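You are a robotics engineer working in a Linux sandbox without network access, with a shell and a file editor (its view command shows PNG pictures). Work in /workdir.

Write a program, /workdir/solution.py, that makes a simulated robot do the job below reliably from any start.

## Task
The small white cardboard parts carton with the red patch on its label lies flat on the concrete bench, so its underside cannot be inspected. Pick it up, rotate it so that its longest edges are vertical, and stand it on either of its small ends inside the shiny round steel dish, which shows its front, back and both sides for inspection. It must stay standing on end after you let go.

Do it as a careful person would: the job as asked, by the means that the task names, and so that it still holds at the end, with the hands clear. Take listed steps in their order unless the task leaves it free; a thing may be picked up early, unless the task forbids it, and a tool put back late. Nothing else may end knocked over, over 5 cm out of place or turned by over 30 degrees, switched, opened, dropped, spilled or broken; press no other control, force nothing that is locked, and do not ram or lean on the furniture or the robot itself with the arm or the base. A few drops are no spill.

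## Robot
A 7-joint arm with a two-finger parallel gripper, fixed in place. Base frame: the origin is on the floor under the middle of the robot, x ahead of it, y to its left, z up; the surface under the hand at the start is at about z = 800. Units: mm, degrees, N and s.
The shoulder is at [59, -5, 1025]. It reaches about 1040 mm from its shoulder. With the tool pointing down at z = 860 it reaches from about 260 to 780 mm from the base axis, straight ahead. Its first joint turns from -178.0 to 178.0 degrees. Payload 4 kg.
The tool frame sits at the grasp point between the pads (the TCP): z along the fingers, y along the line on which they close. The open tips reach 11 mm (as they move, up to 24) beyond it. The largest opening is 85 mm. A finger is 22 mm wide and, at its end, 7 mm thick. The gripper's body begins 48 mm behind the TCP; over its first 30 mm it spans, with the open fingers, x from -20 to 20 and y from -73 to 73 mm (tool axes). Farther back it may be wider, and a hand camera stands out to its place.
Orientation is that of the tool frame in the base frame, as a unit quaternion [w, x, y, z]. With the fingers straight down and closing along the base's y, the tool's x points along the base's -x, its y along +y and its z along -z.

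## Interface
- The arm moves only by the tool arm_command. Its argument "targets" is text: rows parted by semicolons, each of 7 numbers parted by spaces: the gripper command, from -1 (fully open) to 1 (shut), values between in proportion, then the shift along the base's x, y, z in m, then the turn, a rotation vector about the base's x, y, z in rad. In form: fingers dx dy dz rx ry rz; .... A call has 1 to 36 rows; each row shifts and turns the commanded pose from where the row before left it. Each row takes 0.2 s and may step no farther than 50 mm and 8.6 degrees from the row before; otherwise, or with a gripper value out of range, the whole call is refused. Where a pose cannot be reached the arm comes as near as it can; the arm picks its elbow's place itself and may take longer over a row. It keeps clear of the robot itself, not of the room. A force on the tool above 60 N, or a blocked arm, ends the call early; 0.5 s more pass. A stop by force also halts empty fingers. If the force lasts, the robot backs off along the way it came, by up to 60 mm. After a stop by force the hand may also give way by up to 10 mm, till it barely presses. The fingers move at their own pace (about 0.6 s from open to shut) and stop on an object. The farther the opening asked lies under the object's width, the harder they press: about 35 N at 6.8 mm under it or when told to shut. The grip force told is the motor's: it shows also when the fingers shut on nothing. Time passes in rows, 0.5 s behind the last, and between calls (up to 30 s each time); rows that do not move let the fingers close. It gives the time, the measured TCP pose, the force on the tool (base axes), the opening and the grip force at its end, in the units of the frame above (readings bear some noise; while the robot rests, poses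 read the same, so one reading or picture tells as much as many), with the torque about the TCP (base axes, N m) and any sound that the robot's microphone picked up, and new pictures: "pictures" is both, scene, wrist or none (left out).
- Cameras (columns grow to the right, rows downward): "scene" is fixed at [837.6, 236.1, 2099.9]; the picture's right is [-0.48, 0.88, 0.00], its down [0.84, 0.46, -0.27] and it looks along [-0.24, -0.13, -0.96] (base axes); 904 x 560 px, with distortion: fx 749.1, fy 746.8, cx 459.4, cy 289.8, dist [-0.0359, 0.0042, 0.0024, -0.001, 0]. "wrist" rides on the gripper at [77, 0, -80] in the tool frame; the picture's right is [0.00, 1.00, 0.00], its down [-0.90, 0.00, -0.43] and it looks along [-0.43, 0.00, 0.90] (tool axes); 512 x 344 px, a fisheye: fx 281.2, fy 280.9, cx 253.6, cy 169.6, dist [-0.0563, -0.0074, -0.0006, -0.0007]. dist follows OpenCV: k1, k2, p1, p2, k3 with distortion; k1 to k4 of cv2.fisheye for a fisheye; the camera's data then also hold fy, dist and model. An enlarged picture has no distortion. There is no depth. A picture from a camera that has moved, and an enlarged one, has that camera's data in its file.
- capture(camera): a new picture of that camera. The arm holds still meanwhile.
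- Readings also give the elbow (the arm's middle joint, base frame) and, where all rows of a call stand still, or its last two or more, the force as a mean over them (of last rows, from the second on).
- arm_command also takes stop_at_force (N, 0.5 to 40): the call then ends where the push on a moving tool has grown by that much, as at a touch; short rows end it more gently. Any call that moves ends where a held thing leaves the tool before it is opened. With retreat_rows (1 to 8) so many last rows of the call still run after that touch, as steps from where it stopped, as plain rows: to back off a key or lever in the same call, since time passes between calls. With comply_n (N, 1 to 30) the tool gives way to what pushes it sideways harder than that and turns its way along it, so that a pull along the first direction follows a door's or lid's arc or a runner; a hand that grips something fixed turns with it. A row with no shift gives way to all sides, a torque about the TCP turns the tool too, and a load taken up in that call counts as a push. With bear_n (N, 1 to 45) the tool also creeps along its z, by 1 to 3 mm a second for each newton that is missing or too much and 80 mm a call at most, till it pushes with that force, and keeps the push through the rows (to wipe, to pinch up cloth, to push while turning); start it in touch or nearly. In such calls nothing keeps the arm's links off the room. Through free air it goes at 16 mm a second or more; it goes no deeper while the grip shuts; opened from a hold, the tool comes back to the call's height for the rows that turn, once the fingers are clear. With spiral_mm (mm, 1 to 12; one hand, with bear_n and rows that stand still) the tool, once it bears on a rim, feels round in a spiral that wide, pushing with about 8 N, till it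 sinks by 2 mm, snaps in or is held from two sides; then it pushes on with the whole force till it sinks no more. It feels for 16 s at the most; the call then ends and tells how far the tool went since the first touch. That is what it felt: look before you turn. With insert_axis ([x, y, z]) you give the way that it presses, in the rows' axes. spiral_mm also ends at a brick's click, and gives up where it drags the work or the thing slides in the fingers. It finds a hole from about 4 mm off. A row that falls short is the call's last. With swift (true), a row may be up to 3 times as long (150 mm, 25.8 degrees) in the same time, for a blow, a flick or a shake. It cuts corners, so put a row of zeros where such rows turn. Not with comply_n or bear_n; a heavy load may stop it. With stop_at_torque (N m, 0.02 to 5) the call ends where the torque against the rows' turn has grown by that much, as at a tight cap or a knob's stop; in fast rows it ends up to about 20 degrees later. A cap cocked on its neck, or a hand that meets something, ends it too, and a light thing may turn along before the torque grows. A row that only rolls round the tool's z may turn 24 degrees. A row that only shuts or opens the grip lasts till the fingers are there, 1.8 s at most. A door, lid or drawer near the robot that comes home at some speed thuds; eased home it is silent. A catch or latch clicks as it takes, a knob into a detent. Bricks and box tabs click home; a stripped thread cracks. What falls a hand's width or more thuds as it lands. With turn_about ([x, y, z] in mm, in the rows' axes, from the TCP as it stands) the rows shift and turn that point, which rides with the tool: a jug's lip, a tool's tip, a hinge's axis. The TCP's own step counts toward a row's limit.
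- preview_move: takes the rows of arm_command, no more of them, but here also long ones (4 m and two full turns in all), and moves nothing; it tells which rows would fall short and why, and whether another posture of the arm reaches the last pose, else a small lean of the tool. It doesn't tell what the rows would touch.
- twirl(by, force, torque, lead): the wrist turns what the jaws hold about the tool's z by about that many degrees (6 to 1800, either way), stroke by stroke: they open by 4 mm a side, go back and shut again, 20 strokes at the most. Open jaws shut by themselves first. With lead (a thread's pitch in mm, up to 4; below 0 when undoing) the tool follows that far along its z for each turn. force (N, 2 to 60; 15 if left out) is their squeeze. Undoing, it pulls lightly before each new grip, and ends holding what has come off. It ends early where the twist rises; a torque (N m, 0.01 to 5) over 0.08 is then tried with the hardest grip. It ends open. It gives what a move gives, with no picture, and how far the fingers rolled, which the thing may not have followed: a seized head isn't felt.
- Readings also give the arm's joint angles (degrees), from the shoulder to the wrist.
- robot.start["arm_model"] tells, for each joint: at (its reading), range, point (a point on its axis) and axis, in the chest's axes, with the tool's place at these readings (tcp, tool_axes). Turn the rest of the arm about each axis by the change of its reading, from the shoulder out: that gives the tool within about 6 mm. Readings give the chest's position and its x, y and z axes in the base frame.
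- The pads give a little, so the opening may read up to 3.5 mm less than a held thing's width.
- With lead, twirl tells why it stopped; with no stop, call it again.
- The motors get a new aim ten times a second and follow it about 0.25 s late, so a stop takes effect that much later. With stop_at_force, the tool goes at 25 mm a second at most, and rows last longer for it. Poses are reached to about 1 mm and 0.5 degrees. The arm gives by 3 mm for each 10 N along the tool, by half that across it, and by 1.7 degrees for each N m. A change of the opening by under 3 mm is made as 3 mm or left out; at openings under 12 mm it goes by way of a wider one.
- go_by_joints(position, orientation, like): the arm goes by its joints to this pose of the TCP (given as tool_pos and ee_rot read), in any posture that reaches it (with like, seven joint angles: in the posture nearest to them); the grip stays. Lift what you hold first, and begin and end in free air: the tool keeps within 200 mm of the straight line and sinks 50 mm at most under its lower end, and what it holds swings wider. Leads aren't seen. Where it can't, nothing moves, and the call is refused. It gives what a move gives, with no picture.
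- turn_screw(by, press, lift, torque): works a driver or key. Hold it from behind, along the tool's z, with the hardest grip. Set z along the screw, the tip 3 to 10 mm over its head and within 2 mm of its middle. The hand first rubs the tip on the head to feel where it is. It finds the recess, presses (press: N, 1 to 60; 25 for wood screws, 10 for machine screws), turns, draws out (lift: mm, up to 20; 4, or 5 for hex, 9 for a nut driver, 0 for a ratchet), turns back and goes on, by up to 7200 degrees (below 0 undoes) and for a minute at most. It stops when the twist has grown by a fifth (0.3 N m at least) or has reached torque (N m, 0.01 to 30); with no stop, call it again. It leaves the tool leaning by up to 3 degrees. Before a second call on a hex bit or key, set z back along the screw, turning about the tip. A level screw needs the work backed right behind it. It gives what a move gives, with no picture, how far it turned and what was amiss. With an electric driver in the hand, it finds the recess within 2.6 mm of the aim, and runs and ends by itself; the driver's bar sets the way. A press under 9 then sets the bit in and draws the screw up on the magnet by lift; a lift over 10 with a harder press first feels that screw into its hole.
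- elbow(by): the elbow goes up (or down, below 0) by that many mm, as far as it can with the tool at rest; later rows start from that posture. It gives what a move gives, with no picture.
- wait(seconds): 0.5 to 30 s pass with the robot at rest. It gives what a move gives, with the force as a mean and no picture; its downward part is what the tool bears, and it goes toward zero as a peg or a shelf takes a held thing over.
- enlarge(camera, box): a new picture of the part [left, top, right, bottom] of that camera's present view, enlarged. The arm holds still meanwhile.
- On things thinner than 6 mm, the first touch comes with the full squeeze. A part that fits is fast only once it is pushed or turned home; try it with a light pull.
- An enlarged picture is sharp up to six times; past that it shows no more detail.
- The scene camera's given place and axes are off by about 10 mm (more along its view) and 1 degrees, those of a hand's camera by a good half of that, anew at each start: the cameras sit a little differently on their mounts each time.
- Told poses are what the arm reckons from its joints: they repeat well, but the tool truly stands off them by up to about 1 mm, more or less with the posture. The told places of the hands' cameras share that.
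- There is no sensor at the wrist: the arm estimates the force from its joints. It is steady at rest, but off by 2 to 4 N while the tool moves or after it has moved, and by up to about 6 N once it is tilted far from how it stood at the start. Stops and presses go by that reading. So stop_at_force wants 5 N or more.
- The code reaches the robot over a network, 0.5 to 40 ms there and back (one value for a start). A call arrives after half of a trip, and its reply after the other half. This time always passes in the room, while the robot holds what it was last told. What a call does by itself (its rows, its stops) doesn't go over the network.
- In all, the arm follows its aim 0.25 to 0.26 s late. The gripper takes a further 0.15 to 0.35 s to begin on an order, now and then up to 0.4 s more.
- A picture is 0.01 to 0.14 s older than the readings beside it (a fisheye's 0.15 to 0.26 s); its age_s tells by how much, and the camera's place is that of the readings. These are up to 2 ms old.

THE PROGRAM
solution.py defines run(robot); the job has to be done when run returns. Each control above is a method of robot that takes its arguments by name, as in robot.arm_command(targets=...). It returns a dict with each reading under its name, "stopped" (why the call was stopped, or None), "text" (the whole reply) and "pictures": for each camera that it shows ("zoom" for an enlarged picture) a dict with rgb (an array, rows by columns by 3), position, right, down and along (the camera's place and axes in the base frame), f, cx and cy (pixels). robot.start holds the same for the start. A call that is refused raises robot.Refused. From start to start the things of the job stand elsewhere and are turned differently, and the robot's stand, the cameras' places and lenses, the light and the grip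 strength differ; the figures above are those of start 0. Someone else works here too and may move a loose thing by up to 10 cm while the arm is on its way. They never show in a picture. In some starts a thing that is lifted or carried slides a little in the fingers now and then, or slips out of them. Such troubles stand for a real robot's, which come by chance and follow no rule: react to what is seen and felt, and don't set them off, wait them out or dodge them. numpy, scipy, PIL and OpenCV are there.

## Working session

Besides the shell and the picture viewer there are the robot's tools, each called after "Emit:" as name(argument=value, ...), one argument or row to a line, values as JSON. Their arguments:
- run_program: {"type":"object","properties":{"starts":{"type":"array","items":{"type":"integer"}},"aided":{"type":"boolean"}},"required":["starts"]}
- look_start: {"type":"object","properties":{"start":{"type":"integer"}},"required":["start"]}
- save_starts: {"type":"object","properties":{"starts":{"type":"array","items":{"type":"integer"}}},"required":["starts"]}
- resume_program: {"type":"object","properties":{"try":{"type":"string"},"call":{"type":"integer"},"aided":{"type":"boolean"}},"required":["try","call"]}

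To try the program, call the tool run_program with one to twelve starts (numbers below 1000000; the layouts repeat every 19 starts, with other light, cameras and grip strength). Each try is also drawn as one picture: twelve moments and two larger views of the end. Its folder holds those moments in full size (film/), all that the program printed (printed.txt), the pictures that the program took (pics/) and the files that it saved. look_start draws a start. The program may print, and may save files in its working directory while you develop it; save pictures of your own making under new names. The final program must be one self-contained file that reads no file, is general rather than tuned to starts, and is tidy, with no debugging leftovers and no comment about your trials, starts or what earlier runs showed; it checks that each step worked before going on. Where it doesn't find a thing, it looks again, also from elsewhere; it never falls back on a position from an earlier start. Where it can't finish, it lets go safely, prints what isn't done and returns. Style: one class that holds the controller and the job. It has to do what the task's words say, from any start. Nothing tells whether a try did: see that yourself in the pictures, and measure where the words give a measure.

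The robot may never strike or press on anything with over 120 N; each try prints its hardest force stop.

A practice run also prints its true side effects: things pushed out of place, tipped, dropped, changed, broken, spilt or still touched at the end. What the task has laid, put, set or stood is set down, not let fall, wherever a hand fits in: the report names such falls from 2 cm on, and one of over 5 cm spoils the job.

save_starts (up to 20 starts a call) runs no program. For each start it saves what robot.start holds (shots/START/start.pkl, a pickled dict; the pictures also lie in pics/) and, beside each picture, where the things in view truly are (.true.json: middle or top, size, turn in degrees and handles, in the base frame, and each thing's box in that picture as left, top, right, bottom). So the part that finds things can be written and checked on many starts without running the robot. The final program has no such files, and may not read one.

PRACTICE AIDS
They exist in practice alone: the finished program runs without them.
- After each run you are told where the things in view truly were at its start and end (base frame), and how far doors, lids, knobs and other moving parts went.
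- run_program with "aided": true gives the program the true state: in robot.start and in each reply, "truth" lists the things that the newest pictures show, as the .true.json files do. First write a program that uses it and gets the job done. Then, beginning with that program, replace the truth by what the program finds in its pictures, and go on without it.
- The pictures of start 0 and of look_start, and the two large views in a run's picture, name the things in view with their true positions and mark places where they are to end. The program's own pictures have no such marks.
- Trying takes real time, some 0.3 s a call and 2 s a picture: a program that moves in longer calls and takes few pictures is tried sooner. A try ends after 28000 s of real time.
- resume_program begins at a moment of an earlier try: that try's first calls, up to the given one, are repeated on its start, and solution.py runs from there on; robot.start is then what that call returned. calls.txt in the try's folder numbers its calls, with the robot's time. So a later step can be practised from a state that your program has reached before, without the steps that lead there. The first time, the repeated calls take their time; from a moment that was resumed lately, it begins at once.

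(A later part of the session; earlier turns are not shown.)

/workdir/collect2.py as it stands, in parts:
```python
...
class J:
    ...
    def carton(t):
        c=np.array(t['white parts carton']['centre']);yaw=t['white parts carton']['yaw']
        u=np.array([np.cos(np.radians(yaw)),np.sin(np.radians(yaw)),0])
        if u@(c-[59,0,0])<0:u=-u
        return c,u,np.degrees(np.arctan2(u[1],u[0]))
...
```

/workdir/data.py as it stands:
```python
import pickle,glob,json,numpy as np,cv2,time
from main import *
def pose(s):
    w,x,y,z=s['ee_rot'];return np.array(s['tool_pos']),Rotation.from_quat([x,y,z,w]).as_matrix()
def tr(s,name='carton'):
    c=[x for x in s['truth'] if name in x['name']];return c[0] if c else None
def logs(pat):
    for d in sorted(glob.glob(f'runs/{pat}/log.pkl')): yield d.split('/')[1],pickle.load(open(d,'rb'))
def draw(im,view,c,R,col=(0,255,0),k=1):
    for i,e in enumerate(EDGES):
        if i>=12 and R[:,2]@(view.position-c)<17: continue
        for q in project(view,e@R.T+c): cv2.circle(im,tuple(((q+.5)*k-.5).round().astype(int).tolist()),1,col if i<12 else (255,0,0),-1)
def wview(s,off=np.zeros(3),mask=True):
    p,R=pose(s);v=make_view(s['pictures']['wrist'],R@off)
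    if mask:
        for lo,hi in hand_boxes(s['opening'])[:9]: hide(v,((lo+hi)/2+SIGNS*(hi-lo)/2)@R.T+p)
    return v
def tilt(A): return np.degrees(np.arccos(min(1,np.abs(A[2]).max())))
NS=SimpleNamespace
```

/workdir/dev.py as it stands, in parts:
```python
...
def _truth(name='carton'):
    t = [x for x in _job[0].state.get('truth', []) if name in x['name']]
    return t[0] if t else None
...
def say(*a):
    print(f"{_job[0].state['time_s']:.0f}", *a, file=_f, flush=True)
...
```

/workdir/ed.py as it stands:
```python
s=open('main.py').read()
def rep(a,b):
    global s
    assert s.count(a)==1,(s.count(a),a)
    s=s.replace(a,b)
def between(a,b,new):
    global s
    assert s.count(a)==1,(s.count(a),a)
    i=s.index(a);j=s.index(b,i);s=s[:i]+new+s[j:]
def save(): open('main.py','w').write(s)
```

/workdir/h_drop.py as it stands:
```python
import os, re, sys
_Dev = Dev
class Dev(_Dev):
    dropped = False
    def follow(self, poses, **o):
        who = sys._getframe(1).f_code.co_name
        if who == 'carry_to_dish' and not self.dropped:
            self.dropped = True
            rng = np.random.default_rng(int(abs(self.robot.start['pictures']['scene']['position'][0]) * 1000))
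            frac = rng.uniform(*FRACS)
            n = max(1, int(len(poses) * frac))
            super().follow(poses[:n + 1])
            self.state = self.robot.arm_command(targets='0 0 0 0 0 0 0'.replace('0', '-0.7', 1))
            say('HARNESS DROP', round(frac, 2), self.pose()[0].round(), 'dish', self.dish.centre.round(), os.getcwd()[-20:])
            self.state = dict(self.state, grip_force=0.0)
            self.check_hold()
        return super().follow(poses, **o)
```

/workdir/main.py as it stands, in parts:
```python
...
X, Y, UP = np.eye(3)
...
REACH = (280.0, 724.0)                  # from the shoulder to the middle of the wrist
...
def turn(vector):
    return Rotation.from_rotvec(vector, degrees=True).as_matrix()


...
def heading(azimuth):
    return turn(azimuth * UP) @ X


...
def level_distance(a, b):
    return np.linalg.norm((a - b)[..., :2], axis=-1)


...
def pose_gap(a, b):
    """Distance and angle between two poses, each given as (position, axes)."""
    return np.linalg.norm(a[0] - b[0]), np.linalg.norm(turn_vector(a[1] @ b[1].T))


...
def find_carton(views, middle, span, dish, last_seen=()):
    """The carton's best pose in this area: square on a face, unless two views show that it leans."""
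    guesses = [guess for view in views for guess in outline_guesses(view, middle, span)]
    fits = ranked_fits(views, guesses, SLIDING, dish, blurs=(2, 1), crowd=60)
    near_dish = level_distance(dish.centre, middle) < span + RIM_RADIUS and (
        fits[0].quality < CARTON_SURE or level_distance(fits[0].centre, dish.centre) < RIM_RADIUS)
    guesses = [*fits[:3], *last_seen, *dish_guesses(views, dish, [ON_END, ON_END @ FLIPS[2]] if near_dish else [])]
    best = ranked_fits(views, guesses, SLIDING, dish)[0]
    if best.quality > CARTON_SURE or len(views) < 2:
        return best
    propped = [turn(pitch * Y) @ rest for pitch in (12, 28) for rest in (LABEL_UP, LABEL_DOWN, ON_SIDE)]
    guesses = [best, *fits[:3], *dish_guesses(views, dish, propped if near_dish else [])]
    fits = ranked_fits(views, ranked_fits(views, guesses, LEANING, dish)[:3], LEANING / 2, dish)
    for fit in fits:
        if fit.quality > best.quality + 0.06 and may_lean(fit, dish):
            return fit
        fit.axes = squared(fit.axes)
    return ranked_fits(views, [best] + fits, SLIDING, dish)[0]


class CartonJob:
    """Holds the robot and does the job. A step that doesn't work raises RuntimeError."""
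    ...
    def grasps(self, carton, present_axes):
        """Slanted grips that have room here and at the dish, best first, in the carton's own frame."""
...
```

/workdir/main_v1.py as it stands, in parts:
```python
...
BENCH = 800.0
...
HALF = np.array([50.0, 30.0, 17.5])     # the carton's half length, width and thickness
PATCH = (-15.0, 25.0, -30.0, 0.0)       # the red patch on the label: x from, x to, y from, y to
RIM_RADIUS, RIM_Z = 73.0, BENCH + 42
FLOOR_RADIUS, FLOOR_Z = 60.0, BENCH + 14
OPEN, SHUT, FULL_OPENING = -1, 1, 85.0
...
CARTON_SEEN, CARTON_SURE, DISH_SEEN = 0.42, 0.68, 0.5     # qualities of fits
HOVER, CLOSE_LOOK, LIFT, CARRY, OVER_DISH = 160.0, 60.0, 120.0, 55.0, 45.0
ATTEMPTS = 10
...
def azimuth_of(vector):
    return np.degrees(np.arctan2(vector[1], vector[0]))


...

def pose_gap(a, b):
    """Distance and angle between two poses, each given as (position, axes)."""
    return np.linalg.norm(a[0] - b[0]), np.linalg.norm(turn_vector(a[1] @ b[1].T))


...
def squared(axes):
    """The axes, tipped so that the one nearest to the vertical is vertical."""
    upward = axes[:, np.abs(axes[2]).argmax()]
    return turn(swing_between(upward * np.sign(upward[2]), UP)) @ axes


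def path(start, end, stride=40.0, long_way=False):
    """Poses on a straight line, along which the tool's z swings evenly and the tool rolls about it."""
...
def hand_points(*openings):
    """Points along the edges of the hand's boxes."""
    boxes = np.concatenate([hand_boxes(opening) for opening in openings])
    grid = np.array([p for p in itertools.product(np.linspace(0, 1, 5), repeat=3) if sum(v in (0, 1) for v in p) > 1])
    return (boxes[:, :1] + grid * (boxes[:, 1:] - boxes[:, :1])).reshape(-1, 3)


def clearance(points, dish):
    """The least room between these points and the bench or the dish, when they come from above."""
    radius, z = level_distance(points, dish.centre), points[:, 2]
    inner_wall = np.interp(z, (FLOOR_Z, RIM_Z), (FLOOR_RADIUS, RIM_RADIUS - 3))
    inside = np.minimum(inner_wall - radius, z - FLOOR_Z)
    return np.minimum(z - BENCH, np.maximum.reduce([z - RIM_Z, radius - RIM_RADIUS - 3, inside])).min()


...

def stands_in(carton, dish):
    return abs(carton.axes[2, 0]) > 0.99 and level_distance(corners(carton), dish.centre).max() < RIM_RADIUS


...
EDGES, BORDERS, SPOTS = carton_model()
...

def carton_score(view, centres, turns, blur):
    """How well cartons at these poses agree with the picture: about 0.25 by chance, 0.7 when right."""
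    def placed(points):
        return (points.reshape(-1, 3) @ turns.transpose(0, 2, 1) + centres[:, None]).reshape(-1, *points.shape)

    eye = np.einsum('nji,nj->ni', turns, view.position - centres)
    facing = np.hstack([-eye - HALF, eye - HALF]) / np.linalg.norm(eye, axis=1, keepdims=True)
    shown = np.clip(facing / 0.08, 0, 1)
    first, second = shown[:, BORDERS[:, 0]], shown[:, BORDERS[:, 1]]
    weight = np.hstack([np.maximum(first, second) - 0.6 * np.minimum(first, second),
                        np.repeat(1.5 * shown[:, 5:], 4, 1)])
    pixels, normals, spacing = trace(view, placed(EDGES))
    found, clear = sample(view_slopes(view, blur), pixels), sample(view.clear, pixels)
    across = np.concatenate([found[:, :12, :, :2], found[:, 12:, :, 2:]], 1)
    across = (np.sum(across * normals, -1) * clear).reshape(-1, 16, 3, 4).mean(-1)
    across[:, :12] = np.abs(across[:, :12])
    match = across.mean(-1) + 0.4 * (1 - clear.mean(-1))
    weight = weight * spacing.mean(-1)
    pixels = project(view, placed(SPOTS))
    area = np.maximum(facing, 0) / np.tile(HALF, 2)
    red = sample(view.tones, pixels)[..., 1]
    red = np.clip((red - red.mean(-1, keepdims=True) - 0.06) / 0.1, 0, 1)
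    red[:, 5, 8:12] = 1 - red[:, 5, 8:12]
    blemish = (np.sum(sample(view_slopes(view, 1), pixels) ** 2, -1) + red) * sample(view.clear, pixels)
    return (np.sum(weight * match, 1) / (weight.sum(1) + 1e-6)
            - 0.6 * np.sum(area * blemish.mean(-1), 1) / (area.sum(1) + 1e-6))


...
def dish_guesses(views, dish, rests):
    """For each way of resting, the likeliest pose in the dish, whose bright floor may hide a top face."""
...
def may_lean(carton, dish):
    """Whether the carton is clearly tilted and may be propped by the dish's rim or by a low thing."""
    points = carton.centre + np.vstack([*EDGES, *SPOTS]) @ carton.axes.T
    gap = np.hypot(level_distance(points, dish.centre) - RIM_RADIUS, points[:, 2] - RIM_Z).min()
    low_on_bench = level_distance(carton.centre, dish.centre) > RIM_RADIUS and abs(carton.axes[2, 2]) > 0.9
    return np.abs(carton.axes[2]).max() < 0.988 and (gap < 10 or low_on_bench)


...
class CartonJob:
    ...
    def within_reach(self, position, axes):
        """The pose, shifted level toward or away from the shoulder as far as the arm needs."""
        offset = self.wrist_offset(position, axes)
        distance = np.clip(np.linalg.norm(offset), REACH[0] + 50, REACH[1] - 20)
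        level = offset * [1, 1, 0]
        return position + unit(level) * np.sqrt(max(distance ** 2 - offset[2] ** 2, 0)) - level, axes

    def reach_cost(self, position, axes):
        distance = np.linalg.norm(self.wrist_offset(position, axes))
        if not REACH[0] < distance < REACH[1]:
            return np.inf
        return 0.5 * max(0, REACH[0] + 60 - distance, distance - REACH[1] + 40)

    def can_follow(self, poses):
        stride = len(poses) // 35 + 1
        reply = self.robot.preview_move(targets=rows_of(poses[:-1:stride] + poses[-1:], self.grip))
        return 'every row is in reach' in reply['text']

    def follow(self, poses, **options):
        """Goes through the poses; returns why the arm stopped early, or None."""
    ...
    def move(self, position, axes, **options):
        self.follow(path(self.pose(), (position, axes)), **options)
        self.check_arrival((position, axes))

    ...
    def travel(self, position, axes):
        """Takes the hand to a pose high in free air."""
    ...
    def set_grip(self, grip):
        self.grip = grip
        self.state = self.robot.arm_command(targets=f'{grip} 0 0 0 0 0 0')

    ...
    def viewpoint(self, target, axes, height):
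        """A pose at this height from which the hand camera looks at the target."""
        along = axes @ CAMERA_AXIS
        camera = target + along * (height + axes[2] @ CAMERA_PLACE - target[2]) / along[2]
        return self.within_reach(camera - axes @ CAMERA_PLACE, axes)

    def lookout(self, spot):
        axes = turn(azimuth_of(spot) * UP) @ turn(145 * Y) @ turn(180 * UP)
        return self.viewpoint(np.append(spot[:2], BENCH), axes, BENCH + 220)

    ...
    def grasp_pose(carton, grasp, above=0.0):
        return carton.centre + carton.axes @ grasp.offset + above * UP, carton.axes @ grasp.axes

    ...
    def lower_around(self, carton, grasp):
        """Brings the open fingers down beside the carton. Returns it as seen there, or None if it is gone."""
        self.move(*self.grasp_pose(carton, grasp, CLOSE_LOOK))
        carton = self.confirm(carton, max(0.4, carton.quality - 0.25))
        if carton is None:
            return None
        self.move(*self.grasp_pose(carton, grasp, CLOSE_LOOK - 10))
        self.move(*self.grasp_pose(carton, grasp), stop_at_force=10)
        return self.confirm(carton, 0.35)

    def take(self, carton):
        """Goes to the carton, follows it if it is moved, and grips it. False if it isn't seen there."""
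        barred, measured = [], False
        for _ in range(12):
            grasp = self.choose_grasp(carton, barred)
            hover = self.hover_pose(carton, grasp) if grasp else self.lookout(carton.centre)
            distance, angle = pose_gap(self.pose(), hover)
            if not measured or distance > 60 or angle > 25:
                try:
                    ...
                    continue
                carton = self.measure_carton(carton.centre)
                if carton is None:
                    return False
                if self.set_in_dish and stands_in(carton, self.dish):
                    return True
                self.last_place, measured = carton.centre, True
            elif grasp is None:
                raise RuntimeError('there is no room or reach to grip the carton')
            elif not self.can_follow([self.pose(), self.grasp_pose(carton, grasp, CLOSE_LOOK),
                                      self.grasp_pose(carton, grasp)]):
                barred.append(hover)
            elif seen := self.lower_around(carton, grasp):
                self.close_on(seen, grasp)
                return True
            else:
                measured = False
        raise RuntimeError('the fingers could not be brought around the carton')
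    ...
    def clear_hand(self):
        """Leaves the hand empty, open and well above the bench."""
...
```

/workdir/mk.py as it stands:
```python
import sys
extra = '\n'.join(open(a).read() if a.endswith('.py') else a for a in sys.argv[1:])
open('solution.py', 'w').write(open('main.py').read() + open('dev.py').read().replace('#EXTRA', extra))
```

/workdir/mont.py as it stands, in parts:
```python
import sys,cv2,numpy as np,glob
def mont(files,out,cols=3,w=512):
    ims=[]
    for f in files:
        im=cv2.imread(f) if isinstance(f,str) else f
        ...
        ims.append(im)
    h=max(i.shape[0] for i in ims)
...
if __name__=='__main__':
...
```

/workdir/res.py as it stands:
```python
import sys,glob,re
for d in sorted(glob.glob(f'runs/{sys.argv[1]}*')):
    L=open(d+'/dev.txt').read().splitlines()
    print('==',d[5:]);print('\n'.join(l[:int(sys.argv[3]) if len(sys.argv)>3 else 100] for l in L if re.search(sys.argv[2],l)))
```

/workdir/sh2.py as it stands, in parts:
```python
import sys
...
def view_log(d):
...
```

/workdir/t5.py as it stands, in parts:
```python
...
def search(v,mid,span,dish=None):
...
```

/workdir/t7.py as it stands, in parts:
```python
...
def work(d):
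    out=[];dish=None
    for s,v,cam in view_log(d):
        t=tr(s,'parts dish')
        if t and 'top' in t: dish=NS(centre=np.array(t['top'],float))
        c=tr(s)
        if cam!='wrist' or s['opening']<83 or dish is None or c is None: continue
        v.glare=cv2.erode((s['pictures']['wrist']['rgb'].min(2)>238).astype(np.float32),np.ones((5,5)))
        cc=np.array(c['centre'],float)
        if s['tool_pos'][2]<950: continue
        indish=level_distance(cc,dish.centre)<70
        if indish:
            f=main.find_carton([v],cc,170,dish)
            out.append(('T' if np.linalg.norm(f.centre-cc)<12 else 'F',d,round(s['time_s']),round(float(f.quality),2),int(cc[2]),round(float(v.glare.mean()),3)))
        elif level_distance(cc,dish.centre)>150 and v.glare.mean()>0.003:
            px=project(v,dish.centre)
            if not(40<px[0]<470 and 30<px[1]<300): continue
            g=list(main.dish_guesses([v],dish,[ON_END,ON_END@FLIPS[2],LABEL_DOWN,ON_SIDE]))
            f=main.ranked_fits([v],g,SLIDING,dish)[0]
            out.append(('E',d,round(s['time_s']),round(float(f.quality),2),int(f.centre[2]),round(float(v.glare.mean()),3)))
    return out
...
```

```bash
cd /workdir && sed -n '1,/HARN/p' runs/015_start323/dev.txt | grep -v " dish [WS]" | sed 's/the force on the tool changed by as much/F/' | cut -c1-130; echo; sed -n '1,/HARN/p' runs/014_start323/dev.txt | grep -v " dish [WS]" | cut -c1-130 | tail -9;  echo; sed -n '/HARN/,$p' runs/015_start327/dev.txt | grep -v " dish [WS]" | cut -c1-100 | head -24; sed -n '/93 grip/,$p' runs/015_start328/dev.txt | sed 's/the force on the tool changed by as much/F/'| cut -c1-110
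```

```text
2 find S [753, 328, 818] q0.75 tilt0 up2 err[2, -8, 0]
16 swing [737. 233. 986.] [-16.  63. -57.  49.   7.  64.  69.]
17 find W [749, 336, 818] q0.74 tilt0 up2 err[-2, 0, 0]
20 confirm [748, 335, 818] q0.00 tilt0 up2 err[-91, 43, 0] moved 1.3 1.5
24 find W [837, 293, 818] q0.63 tilt0 up2 err[-2, 1, 0]
26 find WW [836, 293, 818] q0.63 tilt0 up2 err[-3, 1, 1]
33 find W [836, 293, 818] q0.74 tilt0 up2 err[-3, 1, 0]
36 confirm [838, 293, 818] q0.75 tilt0 up2 err[-1, 1, 0] moved 2.3 0.1
39 STOP stopped in row 2: F a [837.1, 282.9, 860.5] [-3.2, -1.2, 0.6] 85.1
44 find W [836, 293, 818] q0.76 tilt0 up2 err[-3, 1, 0]
47 confirm [838, 292, 818] q0.77 tilt0 up2 err[-1, 0, 0] moved 2.0 0.2
50 STOP stopped in row 2: F a [837.2, 284.8, 848.9] [-2.3, -1.2, 1.8] 85.1
55 find W [836, 293, 818] q0.77 tilt0 up2 err[-3, 1, 0]
58 confirm [838, 293, 818] q0.81 tilt0 up2 err[-1, 1, 0] moved 1.4 0.5
62 STOP stopped in row 2: F a [836.9, 287.4, 836.7] [-1.4, 0.8, 0.3] 85.1
67 find W [836, 293, 818] q0.80 tilt0 up2 err[-3, 1, 0]
70 confirm [838, 292, 818] q0.80 tilt0 up2 err[-1, 0, 0] moved 1.8 0.1
74 confirm [839, 292, 818] q0.67 tilt0 up2 err[0, 0, 0] moved 0.8 0.3
90 grip 61.6 41.2 cost 58 el 55 az 61 skew 20 [  3.  75. -36.  32.   8.  53.  51.]
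92 see_held [823, 291, 910] q0.43 tilt4 up2 err[-1, 1, 0] moved 2.5 4.2
98 HARNESS DROP 0.8 [611. -35. 939.] dish [601. -91. 814.] ir/runs/015_start323

17 find W [749, 337, 818] q0.74 tilt0 up2 err[-2, 1, 0]
21 confirm [748, 332, 818] q-0.10 tilt0 up2 err[-68, -29, 0] moved 4.3 1.3
24 find W [813, 362, 818] q0.68 tilt0 up2 err[-3, 1, 0]
27 find WW [812, 362, 818] q0.65 tilt0 up2 err[-4, 1, 1]
34 confirm [815, 362, 818] q0.75 tilt0 up2 err[-1, 1, 1] moved 3.0 0.0
39 confirm [816, 362, 818] q0.69 tilt0 up2 err[0, 1, 1] moved 1.0 0.1
43 grip 60.5 40.2 cost 14 el 39 az 70 skew 10 [ -3.  80. -53.  42.   7.  42.  67.]
47 see_held [816, 364, 907] q0.53 tilt1 up2 err[-1, 0, 1] moved 1.3 1.2
52 HARNESS DROP 0.8 [611. -12. 943.] dish [601. -91. 814.] ir/runs/014_start323

32 HARNESS DROP 0.8 [790. -14. 937.] dish [884. -47. 814.] ir/runs/015_start327
32 SETBACK the carton is not in the fingers
36 find W [734, -97, 850] q0.34 tilt0 up0 err[-128, -154, 16]
39 find S [528, -408, 818] q0.38 tilt0 up2 err[-334, -465, -16]
54 swing [ 494. -317.  986.] [ 26.  30.  62. 114.  14.  17. -58.]
54 find W [602, -448, 818] q0.32 tilt0 up2 err[-260, -505, -16]
57 find WW [623, -469, 818] q0.22 tilt0 up2 err[-239, -526, -16]
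63 find WWW [604, -449, 818] q0.25 tilt0 up2 err[-258, -506, -16]
74 swing [ 718.  -13. 1020.] [-12.  28. -17.  86.  16.  32. -12.]
75 find W [848, -52, 864] q0.29 tilt0 up0 err[-14, -109, 30]
77 find S [530, -129, 830] q0.39 tilt0 up1 err[-332, -186, -4]
84 find W [492, -107, 830] q0.33 tilt0 up1 err[-370, -164, -4]
86 find WW [493, -24, 830] q0.26 tilt0 up1 err[-369, -81, -4]
92 find WWW [506, -26, 818] q0.24 tilt0 up2 err[-356, -83, -16]
102 find W [860, 63, 818] q0.42 tilt0 up2 err[-2, 6, -16]
106 find W [869, 46, 830] q0.42 tilt0 up1 err[7, -11, -4]
111 find WW [873, 41, 830] q0.40 tilt0 up1 err[11, -16, -4]
124 find WWW [873, 41, 830] q0.32 tilt0 up1 err[11, -16, -4]
140 find S [656, -24, 830] q0.43 tilt0 up1 err[-206, -81, -4]
146 find W [953, -51, 864] q0.38 tilt0 up0 err[91, -108, 30]
150 find WW [951, -52, 864] q0.34 tilt0 up0 err[89, -109, 30]
162 find WWW [953, -50, 864] q0.34 tilt0 up0 err[91, -107, 30]
179 find W [859, -65, 864] q0.36 tilt0 up0 err[-3, -122, 30]
184 find W [867, 37, 830] q0.40 tilt0 up1 err[5, -20, -4]
93 grip 60.1 35.7 cost -9 el 45 az -34 skew 0 [  9.  44.  40. 131.  18. -34. -43.]
95 see_held [556, -231, 911] q0.55 tilt0 up2 err[0, 0, 0] moved 0.6 0.1
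100 carried az 25 [ -64.   44.  -38.   94.  -12.   12. -128.]
101 see_held [661, -323, 920] q0.46 tilt2 up0 err[2, 1, 0] moved 1.7 1.9
101 dish W [ 694. -324.] q0.62 [-1.  1.]
103 see_held [694, -323, 899] q0.42 tilt4 up0 err[2, 1, -9] moved 1.3 2.1
103 dish W [ 694. -323.] q0.68 [-1.  2.]
109 STOP stopped in row 23: F  [684.8, -324.7, 872.8] [-1.1, 1.2, 3.1] 60.1
111 see_held [696, -322, 913] q0.44 tilt2 up0 err[3, 2, -5] moved 0.7 0.2
111 dish W [ 696. -321.] q0.66 [1. 4.]
118 STOP stopped in row 23: F  [684.5, -322.1, 872.1] [-1.7, -0.5, 2.3] 60.1
118 let go; foot z 809.5 [-1.7, -0.5, 2.3]
122 left_standing [695, -320, 864] q0.54 tilt0 up0 err[2, 2, 0] moved 4.7 3.9
122 dish W [ 695. -322.] q0.58 [-0.  3.]
124 END
```

```bash
cd /workdir && python sh2.py 3 512 015_start323:36,74 015_start328:103 && cat > t8.py <<'EOF'
from data import *
import re
mv=[]
for d,L in logs('0*'):
    prev=None;dish=None
    for e in L:
        s=e[1] if isinstance(e,tuple) else e
        if not isinstance(s,dict) or 'truth' not in s: continue
        t=tr(s,'parts dish')
        if t and 'top' in t: dish=np.array(t['top'],float)
        c=tr(s)
        if s['opening']<80: break
        if c is None: continue
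        if prev is not None and dish is not None and np.linalg.norm(np.subtract(c['centre'],prev['centre']))>15:
            mv.append((d,np.subtract(c['centre'],prev['centre'])[:2].round(),round(level_distance(np.array(c['centre']),dish)),round(level_distance(np.array(prev['centre']),dish)),c,prev));break
        prev=c
print(mv[0][4])
for m in mv: print(m[0][4:],m[1],int(np.linalg.norm(m[1])),m[3],'->',m[2],end=' | ')
EOF
python t8.py
```

```text
Traceback (most recent call last):
  File "/workdir/t8.py", line 12, in <module>
    if s['opening']<80: break
       ~^^^^^^^^^^^
KeyError: 'opening'
```

View /workdir/pics/m.png

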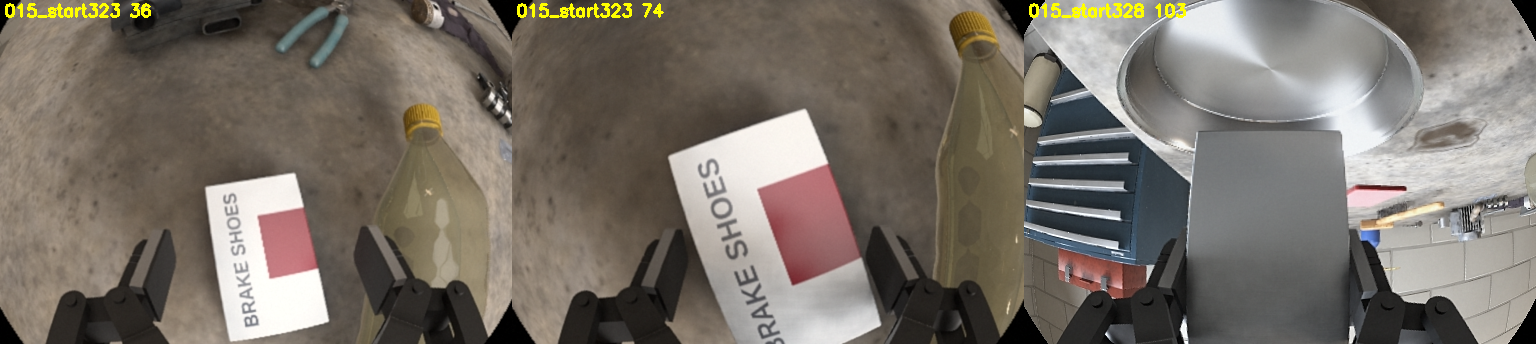

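```bash
cd /workdir && sed -i "s/logs('0\*')/list(logs('00[459]*'))+list(logs('01*'))/; s/if s\['opening'\]<80/if s.get('opening',85)<80/" t8.py && python t8.py
```

```text
{'name': 'white parts carton', 'centre': [631.0, 233.0, 817.0], 'size': [100.0, 60.0, 35.0], 'yaw': -178.0, 'tilt': 0, 'foot_top_z': [800.0, 835.0]}
start1 [-39.  37.] 53 245 -> 293 | start11 [-68.  72.] 99 373 -> 440 | start12 [42. 62.] 74 222 -> 268 | start5 [-30. -68.] 74 373 -> 308 | start9 [-68. -73.] 99 286 -> 218 | start22 [51. 24.] 56 355 -> 396 | start26 [-73.   3.] 73 348 -> 369 | start28 [64. 51.] 81 286 -> 346 | start29 [ -8. -61.] 61 364 -> 303 | start40 [-71.  58.] 91 201 -> 273 | start41 [28. 49.] 56 355 -> 411 | start42 [-42.  44.] 60 301 -> 359 | start45 [-81. -53.] 96 348 -> 320 | start48 [-10. -99.] 99 365 -> 266 | start52 [-42. -59.] 72 384 -> 359 | start54 [59. 57.] 82 271 -> 282 | start56 [49. 34.] 59 292 -> 278 | start58 [32. 54.] 62 245 -> 291 | start71 [-19.  53.] 56 384 -> 440 | start302 [ 57. -13.] 58 168 -> 161 | start311 [15.  5.] 15 361 -> 364 | start310 [-43.  68.] 80 374 -> 454 | start321 [-68. -17.] 70 168 -> 171 | start323 [65. 25.] 69 446 -> 494 | start327 [-43.  72.] 83 304 -> 387 | start329 [ 41. -67.] 78 374 -> 297 | start323 [ 88. -44.] 98 446 -> 445 | 
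```

```bash
cd /workdir && cat > t9.py <<'EOF'
from data import *
rng=np.random.default_rng(0)
tot=bad=sk=0
for k in range(19):
    st=pickle.load(open(f'shots/{k}/start.pkl','rb'))
    T=json.load(open(glob.glob(f'shots/{k}/pics/*scene*.true.json')[0]))
    T=T['things'] if isinstance(T,dict) else T
    c=[t for t in T if 'carton' in t['name']][0];d=[t for t in T if 'dish' in t['name']][0]
    cc=np.array(c.get('centre',c.get('middle')),float);dc=np.array(d.get('top',d.get('centre',d.get('middle'))),float);dc[2]=814
    job=CartonJob(NS(start=st,Refused=Exception));job.dish=NS(centre=dc)
    b=s=n=0
    while n<40:
        p=cc+rng.uniform(50,100)*heading(rng.uniform(0,360));p[2]=817.5
        if level_distance(p,dc)<131: continue
        n+=1
        car=NS(centre=p,axes=turn((c.get('yaw',c.get('turn'))+rng.uniform(-25,25))*UP))
        g=job.grasps(car,turn(180*Y))
        if not g: b+=1;print('  none',k,p.round(),round(level_distance(p,dc)))
        elif pose_gap((0*X,g[0].axes),(0*X,g[0].held.axes.T))[1]>5: s+=1
    print(k,b,s,end=' | ');tot+=n;bad+=b;sk+=s
print(bad/tot,sk/tot)
EOF
time python t9.py
```

```text
  none 0 [844. 325. 818.] 476
0 1 8 | 1 0 0 | 2 0 4 | 3 0 0 | 4 0 1 | 5 0 0 | 6 0 0 | 7 0 0 | 8 0 0 | 9 0 0 | 10 0 0 | 11 0 1 |   none 12 [822. 138. 818.] 203
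12 1 8 |   none 13 [845. 339. 818.] 631
  none 13 [842. 396. 818.] 686
  none 13 [843. 296. 818.] 589
  none 13 [862. 313. 818.] 610
  none 13 [761. 416. 818.] 695
  none 13 [868. 339. 818.] 637
  none 13 [815. 422. 818.] 706
13 7 16 | 14 0 0 | 15 0 0 | 16 0 0 | 17 0 1 | 18 0 0 | 0.011842105263157895 0.05131578947368421
real	1m10.043s
user	1m10.171s
sys	0m0.048s
```

```bash
cd /workdir && python - <<'EOF'
from ed import *
rep('''def stands_in(carton, dish):''','''def pushed(carton, lever, push):
    """Roughly where a push, given at this lever from its centre, leaves a carton that rests on the bench."""
    glide = push * GYRATION ** 2 / (GYRATION ** 2 + lever @ lever)
    axes = turn(np.degrees(np.cross(lever, glide)) / GYRATION ** 2) @ squared(carton.axes)
    return SimpleNamespace(centre=np.append((carton.centre + glide)[:2], BENCH + np.abs(axes[2]) @ HALF), axes=axes)


def stands_in(carton, dish):''')
rep('''RIM_RADIUS, RIM_Z = ''','''GYRATION = 32.0                         # the radius at which the bench's friction resists its turning
RIM_RADIUS, RIM_Z = ''')
rep('''def pose_gap(a, b):''','''def dipped_axes(azimuth, dip):
    """The tool facing this azimuth and pointing down by this angle, with its camera on top."""
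    return turn(azimuth * UP) @ turn((90 + dip) * Y) @ turn(180 * UP)


def pose_gap(a, b):''')
rep('''        axes = turn(azimuth_of(spot) * UP) @ turn(145 * Y) @ turn(180 * UP)
        return self.viewpoint(np.append(spot[:2], BENCH), axes, BENCH + 220)''','''        return self.viewpoint(np.append(spot[:2], BENCH), dipped_axes(azimuth_of(spot), 55), BENCH + 220)''')
rep('''    def take(self, carton):''','''    def pushes(self, carton):
        """Yields fingertip pushes after which the carton can be gripped, as (cost, the tool's first and last pose)."""
        flat = squared(carton.axes)
        level = np.flatnonzero(np.abs(flat[2]) < 0.5)
        for (i, j), sign, (share, length) in itertools.product(
                (level, level[::-1]), (1, -1), ((0, 50), (0, 90), (0.75, 45), (-0.75, 45))):
            ahead, lever = sign * flat[:, i], share * HALF[j] * flat[:, j]
            steps = [pushed(carton, lever, step * ahead) for step in np.linspace(0, length, 4)]
            gaps = [level_distance(surface(step), self.dish.centre).min() - RIM_RADIUS for step in steps]
            grasps = self.grasps(steps[-1], self.pose()[1])
            if not grasps or gaps[-1] < 3 or min(gaps) < min(gaps[0] - 3, 3):
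                continue
            touch = np.append((carton.centre + lever - HALF[i] * ahead)[:2], BENCH + 16)
            for veer, dip in itertools.product((0, 45, -45), (45, 70)):
                axes = dipped_axes(azimuth_of(ahead) + veer, dip)
                way = touch - 24 * axes[:, 2] + np.linspace(-30, length, 5)[:, None] * ahead
                room = min(clearance(position + hand_points(0) @ axes.T, self.dish) for position in way)
                cost = grasps[0].cost + abs(veer) / 5 + sum(self.reach_cost(position, axes) for position in way[::4])
                if room > 5 and cost < np.inf:
                    yield cost, (way[0], axes), (way[-1], axes)

    def nudge(self, carton):
        """Shifts or turns a carton that lies too awkwardly to be gripped."""
        for _, first, last in sorted(self.pushes(carton), key=lambda push: push[0]):
            position, axes = first
            try:
                self.travel(*self.within_reach(position + HOVER * UP, axes))
            except self.robot.Refused:
                continue
            if self.can_follow([self.pose(), first, last]):
                self.set_grip(SHUT)
                self.move(position + CLOSE_LOOK * UP, axes)
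                self.move(*first, stop_at_force=10)
                self.follow(path(first, last), stop_at_force=10)
                self.move(*first)
                self.clear_hand()
                return
        raise RuntimeError('there is no room or reach to grip the carton')

    def take(self, carton):''')
rep('''                raise RuntimeError('there is no room or reach to grip the carton')
            elif not self.can_follow''','''                self.nudge(carton)
                barred, measured = [], False
            elif not self.can_follow''')
rep('''def carton_score(view, centres, turns, blur):''','''def surface(carton):
    return carton.centre + np.vstack([*EDGES, *SPOTS]) @ carton.axes.T


def carton_score(view, centres, turns, blur):''')
rep('''    points = carton.centre + np.vstack([*EDGES, *SPOTS]) @ carton.axes.T
    gap''','''    points = surface(carton)
    gap''')
rep('160.0, 60.0, 120.0, 55.0, 45.0','160.0, 70.0, 120.0, 55.0, 45.0')
rep('''        self.move(*self.grasp_pose(carton, grasp, CLOSE_LOOK - 10))
''','''        self.move(*self.grasp_pose(carton, grasp, CLOSE_LOOK - 4))
''')
rep('''    guesses = [best, *fits[:3], *dish_guesses(views, dish, propped if near_dish else [])]
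''','''    rolled = [SimpleNamespace(centre=fit.centre, axes=fit.axes @ turn(roll * X))
              for fit in fits[:2] for roll in (30, -30) if near_dish]
    guesses = [best, *fits[:3], *rolled, *dish_guesses(views, dish, propped if near_dish else [])]
''')
save()
EOF
cat > t10.py <<'EOF'
import sys
from data import *
from sh2 import view_log
import main_v1
d=sys.argv[1]
V=[(s,v) for s,v,cam in view_log(d) if cam=='wrist']
dish=NS(centre=np.array([t for s,v in V if (t:=tr(s,'parts dish')) and 'top' in t][0]['top'],float))
for a in sys.argv[2:]:
    vs=[min(V,key=lambda x:abs(x[0]['time_s']-float(t))) for t in a.split(',')]
    c=tr(vs[0][0]);cc=np.array(c['centre'])
    for name,F in (('old',main_v1.find_carton),('new',find_carton)):
        t=time.time();f=F([v for s,v in vs],cc,170,dish)
        print(a,name,(f.centre-cc).round(),round(f.quality,2),round(tilt(f.axes)),c['tilt'],round(time.time()-t,1))
EOF
python t10.py 015_start327 106,111 106,111,124; python t10.py 014_start325 72,76 72,76,88;  python sh2.py 3 512 015_start327:106,111,124
```

```text
106,111 old [ 11. -16.  -4.] 0.4 0 46 6.9
106,111 new [ 1. -1. -0.] 0.73 42 46 6.8
106,111,124 old [ 11. -16.  -4.] 0.32 0 46 10.1
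106,111,124 new [ 1. -1. -0.] 0.72 43 46 10.7
72,76 old [-87. -66.  -5.] 0.26 0 38 7.3
72,76 new [-87. -66.  -5.] 0.26 0 38 7.8
72,76,88 old [-106.  -95.   15.] 0.26 0 38 11.0
72,76,88 new [-106.  -95.   15.] 0.26 0 38 11.8
```

View /workdir/pics/m.png

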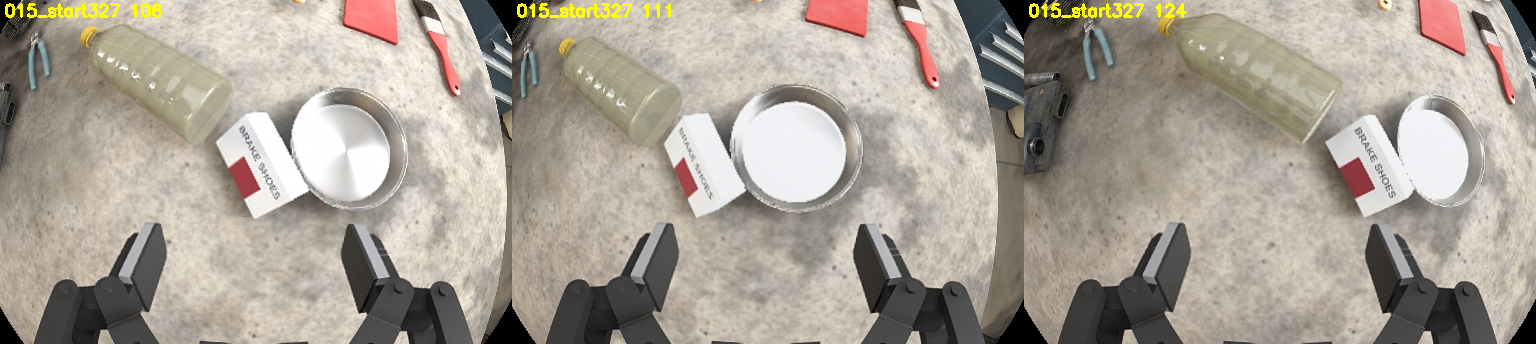

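```bash
cd /workdir && cat > h_nudge.py <<'EOF'
import os, re, sys
START = int(re.search(r'start(\d+)', os.getcwd()).group(1))
if START % 19 == 13: REACH = (280.0, 610.0)
_Dev = Dev
class Dev(_Dev):
    forced = START % 19 != 13
    looked = False
    def measure_carton(self, c):
        self.looked = True; return super().measure_carton(c)
    def choose_grasp(self, c, b):
        return None if self.forced else super().choose_grasp(c, b)
    def nudge(self, c):
        self.forced = False
        ps = sorted(self.pushes(c), key=lambda p: p[0])
        say('NUDGE', len(ps), _truth()['centre'], _truth()['yaw'], ps and (round(ps[0][0]), ps[0][1][0].round(), ps[0][2][0].round(), ps[0][1][1][:, 2].round(2)))
        super().nudge(c)
    def close_on(self, c, g):
        say('YAW', _truth()['centre'], _truth()['yaw']); super().close_on(c, g)
EOF
python mk.py h_nudge.py; python -c "import main"
```

```text
(no output)
```

Emit:
run_program(
  starts=[355,374,342,354,359],
  aided=true,
)

```text
start 355: the program ran to its end; ended at 115 s after 70 calls; force stops 0; side effects: none; picture: runs/016_start355/film.png
truly, at the start (base frame, mm): white parts carton middle [791.0, 327.0, 817.0], turned -39.0 degrees; parts dish top [704.0, -276.0, 814.0], turned 93.0 degrees
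truly, at the end (base frame, mm): white parts carton middle [701.0, -277.0, 864.0], turned 88.0 degrees; parts dish top [704.0, -276.0, 814.0], turned 93.0 degrees; steel parts dish middle [704.0, -276.0, 821.0], turned 93.0 degrees
Trying another grip: the fingers did not close flat on the carton.
Done: the carton stands on end in the dish.

start 374: the program ran to its end; ended at 77 s after 42 calls; force stops 0; side effects: none; picture: runs/016_start374/film.png
truly, at the start (base frame, mm): white parts carton middle [791.0, 327.0, 817.0], turned -39.0 degrees; parts dish top [704.0, -276.0, 814.0], turned 93.0 degrees
truly, at the end (base frame, mm): white parts carton middle [702.0, -273.0, 864.0], turned 101.0 degrees; parts dish top [704.0, -276.0, 814.0], turned 93.0 degrees; steel parts dish middle [704.0, -276.0, 821.0], turned 93.0 degrees
Done: the carton stands on end in the dish.

start 342: the program ran to its end; ended at 72 s after 38 calls; force stops 0; side effects: none; picture: runs/016_start342/film.png
truly, at the start (base frame, mm): white parts carton middle [751.0, 336.0, 817.0], turned 81.0 degrees; parts dish top [601.0, -84.0, 814.0], turned 51.0 degrees; steel parts dish middle [601.0, -84.0, 821.0], turned 51.0 degrees
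truly, at the end (base frame, mm): white parts carton middle [599.0, -84.0, 864.0], turned 57.0 degrees; parts dish top [601.0, -84.0, 814.0], turned 51.0 degrees; steel parts dish middle [601.0, -84.0, 821.0], turned 51.0 degrees
Done: the carton stands on end in the dish.

start 354: the program ran to its end; ended at 67 s after 38 calls; force stops 0; side effects: none; picture: runs/016_start354/film.png
truly, at the start (base frame, mm): white parts carton middle [724.0, 136.0, 817.0], turned -57.0 degrees; parts dish top [819.0, -65.0, 814.0], turned -91.0 degrees
truly, at the end (base frame, mm): white parts carton middle [820.0, -68.0, 864.0], turned -76.0 degrees; parts dish top [819.0, -65.0, 814.0], turned -91.0 degrees; steel parts dish middle [819.0, -65.0, 821.0], turned -91.0 degrees; petrol bottle middle [932.0, 179.0, 843.0], turned 149.0 degrees; scouring pad middle [1120.0, -170.0, 805.0]; paint brush middle [1080.0, -310.0, 808.0], turned 5.0 degrees
Done: the carton stands on end in the dish.

start 359: the program ran to its end; ended at 70 s after 38 calls; force stops 0; side effects: none; picture: runs/016_start359/film.png
truly, at the start (base frame, mm): white parts carton middle [665.0, 100.0, 817.0], turned -136.0 degrees; parts dish top [677.0, -68.0, 814.0], turned 154.0 degrees; steel parts dish middle [677.0, -68.0, 821.0], turned 154.0 degrees
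truly, at the end (base frame, mm): white parts carton middle [673.0, -68.0, 864.0], turned -22.0 degrees; parts dish top [677.0, -68.0, 814.0], turned 154.0 degrees; steel parts dish middle [677.0, -68.0, 821.0], turned 154.0 degrees
Done: the carton stands on end in the dish.
```

```bash
cd /workdir && python res.py 016 'NUDGE|YAW|grip|SETB|STOP|REF|preview' 170 | sed 's/array//g; s/the force on the tool changed by as much/F/'
```

```text
== 016_start342
15 NUDGE 25 [751.0, 336.0, 817.0] 81.0 (-15, ([714., 244., 833.]), ([725., 318., 833.]), ([ 0.1 ,  0.7 , -0.71]))
49 YAW [767.0, 382.0, 817.0] 67.0
51 grip 60.1 27.2 cost -12 el 45 az 67 skew 0 [ -2.  72. -48.  57.  12.  32.  52.]
65 STOP stopped in row 18: F  [590.2, -84.3, 872.7] [1.9, 2.8, 1.5] 60.1
== 016_start354
12 NUDGE 45 [724.0, 136.0, 817.0] -57.0 (-13, ([654., 207., 833.]), ([695., 144., 833.]), ([ 0.39, -0.59, -0.71]))
44 YAW [757.0, 99.0, 817.0] -46.0
46 grip 60.0 44.6 cost -8 el 45 az -46 skew 0 [ 39.  60.  27.  72.  31.  41. -95.]
61 STOP stopped in row 21: F  [806.5, -71.7, 873.7] [-0.4, 0.4, -0.4] 60.0
== 016_start355
15 NUDGE 1 [791.0, 327.0, 817.0] -39.0 (13, ([699., 359., 833.]), ([757., 312., 833.]), ([ 0.7 ,  0.08, -0.71]))
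60 YAW [835.0, 303.0, 817.0] -23.0
77 grip 63.7 29.3 cost 74 el 39 az -4 skew 20 [ 43.  62.  20.  71.  61.  17. -98.]
92 YAW [846.0, 309.0, 817.0] -12.0
94 grip 60.5 29.3 cost 55 el 39 az 8 skew 20 [  33.   60.   11.   71.   82.    8. -102.]
109 STOP stopped in row 20: F  [679.0, -277.3, 892.2] [-0.4, 1.1, 1.5] 59.9
== 016_start359
13 NUDGE 32 [665.0, 100.0, 817.0] -136.0 (-16, ([579.,  50., 833.]), ([634., 102., 833.]), ([ 0.51,  0.48, -0.71]))
46 YAW [706.0, 126.0, 817.0] -149.0
48 grip 59.9 34.6 cost -15 el 45 az 30 skew 0 [-21.  52. -35. 105.  -5. -10.  43.]
63 STOP stopped in row 19: F  [665.2, -71.7, 872.5] [-3.1, 0.7, 0.7] 59.9
== 016_start374
15 NUDGE 1 [791.0, 327.0, 817.0] -39.0 (13, ([699., 357., 833.]), ([758., 310., 833.]), ([ 0.7 ,  0.08, -0.71]))
53 YAW [836.0, 302.0, 817.0] -23.0
55 grip 60.8 43.3 cost 68 el 39 az -3 skew 20 [ 46.  63.  29.  71.  40.  12. -80.]
71 STOP stopped in row 19: F  [687.9, -274.1, 900.8] [0.0, -0.4, 0.6] 60.4
```

```bash
cd /workdir && cat > t11.py <<'EOF'
from data import *
st=pickle.load(open('shots/13/start.pkl','rb'))
job=CartonJob(NS(start=st,Refused=Exception));job.dish=NS(centre=np.array([704.,-276,814]))
print(job.shoulder)
for p,yaw in [((845,339),-64),((842,396),-50),((868,339),-39),((868,339),-64),((815,422),-64),((883,366),-60),((704,-160),0),((704,-165),20),((595,-276),90),((815,-276),90)]:
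    car=NS(centre=np.array([*p,817.5]),axes=turn(yaw*UP));t=time.time()
    g=job.grasps(car,turn(180*Y));ps=sorted(job.pushes(car),key=lambda x:x[0])
    print(p,yaw,len(g),len(ps),ps and (round(ps[0][0]),(ps[0][1][0]-car.centre).round().tolist(),(ps[0][2][0]-ps[0][1][0]).round().tolist()),round(time.time()-t,1))
EOF
python t11.py; python mk.py 'FRACS = (0.3, 1.0)' h_drop.py
```

```text
[  59.79892   -5.41194 1024.9    ]
(845, 339) -64 0 4 (20, [-53.0, -67.0, 15.0], [67.0, 33.0, 0.0]) 1.7
(842, 396) -50 0 3 (9, [-35.0, -78.0, 15.0], [57.0, 48.0, 0.0]) 1.7
(868, 339) -39 12 4 (-2, [-93.0, 31.0, 15.0], [58.0, -47.0, 0.0]) 1.7
(868, 339) -64 0 3 (30, [-53.0, -67.0, 15.0], [67.0, 33.0, 0.0]) 1.7
(815, 422) -64 0 4 (23, [-86.0, -0.0, 15.0], [67.0, 33.0, 0.0]) 1.7
(883, 366) -60 0 1 (45, [-48.0, -71.0, 15.0], [65.0, 38.0, 0.0]) 1.7
(704, -160) 0 0 9 (12, [-97.0, 22.0, 15.0], [75.0, 0.0, 0.0]) 1.7
(704, -165) 20 0 9 (3, [-91.0, -20.0, 15.0], [113.0, 41.0, 0.0]) 1.7
(595, -276) 90 0 9 (6, [-12.0, -92.0, 15.0], [0.0, 120.0, 0.0]) 1.7
(815, -276) 90 0 0 [] 1.7
```

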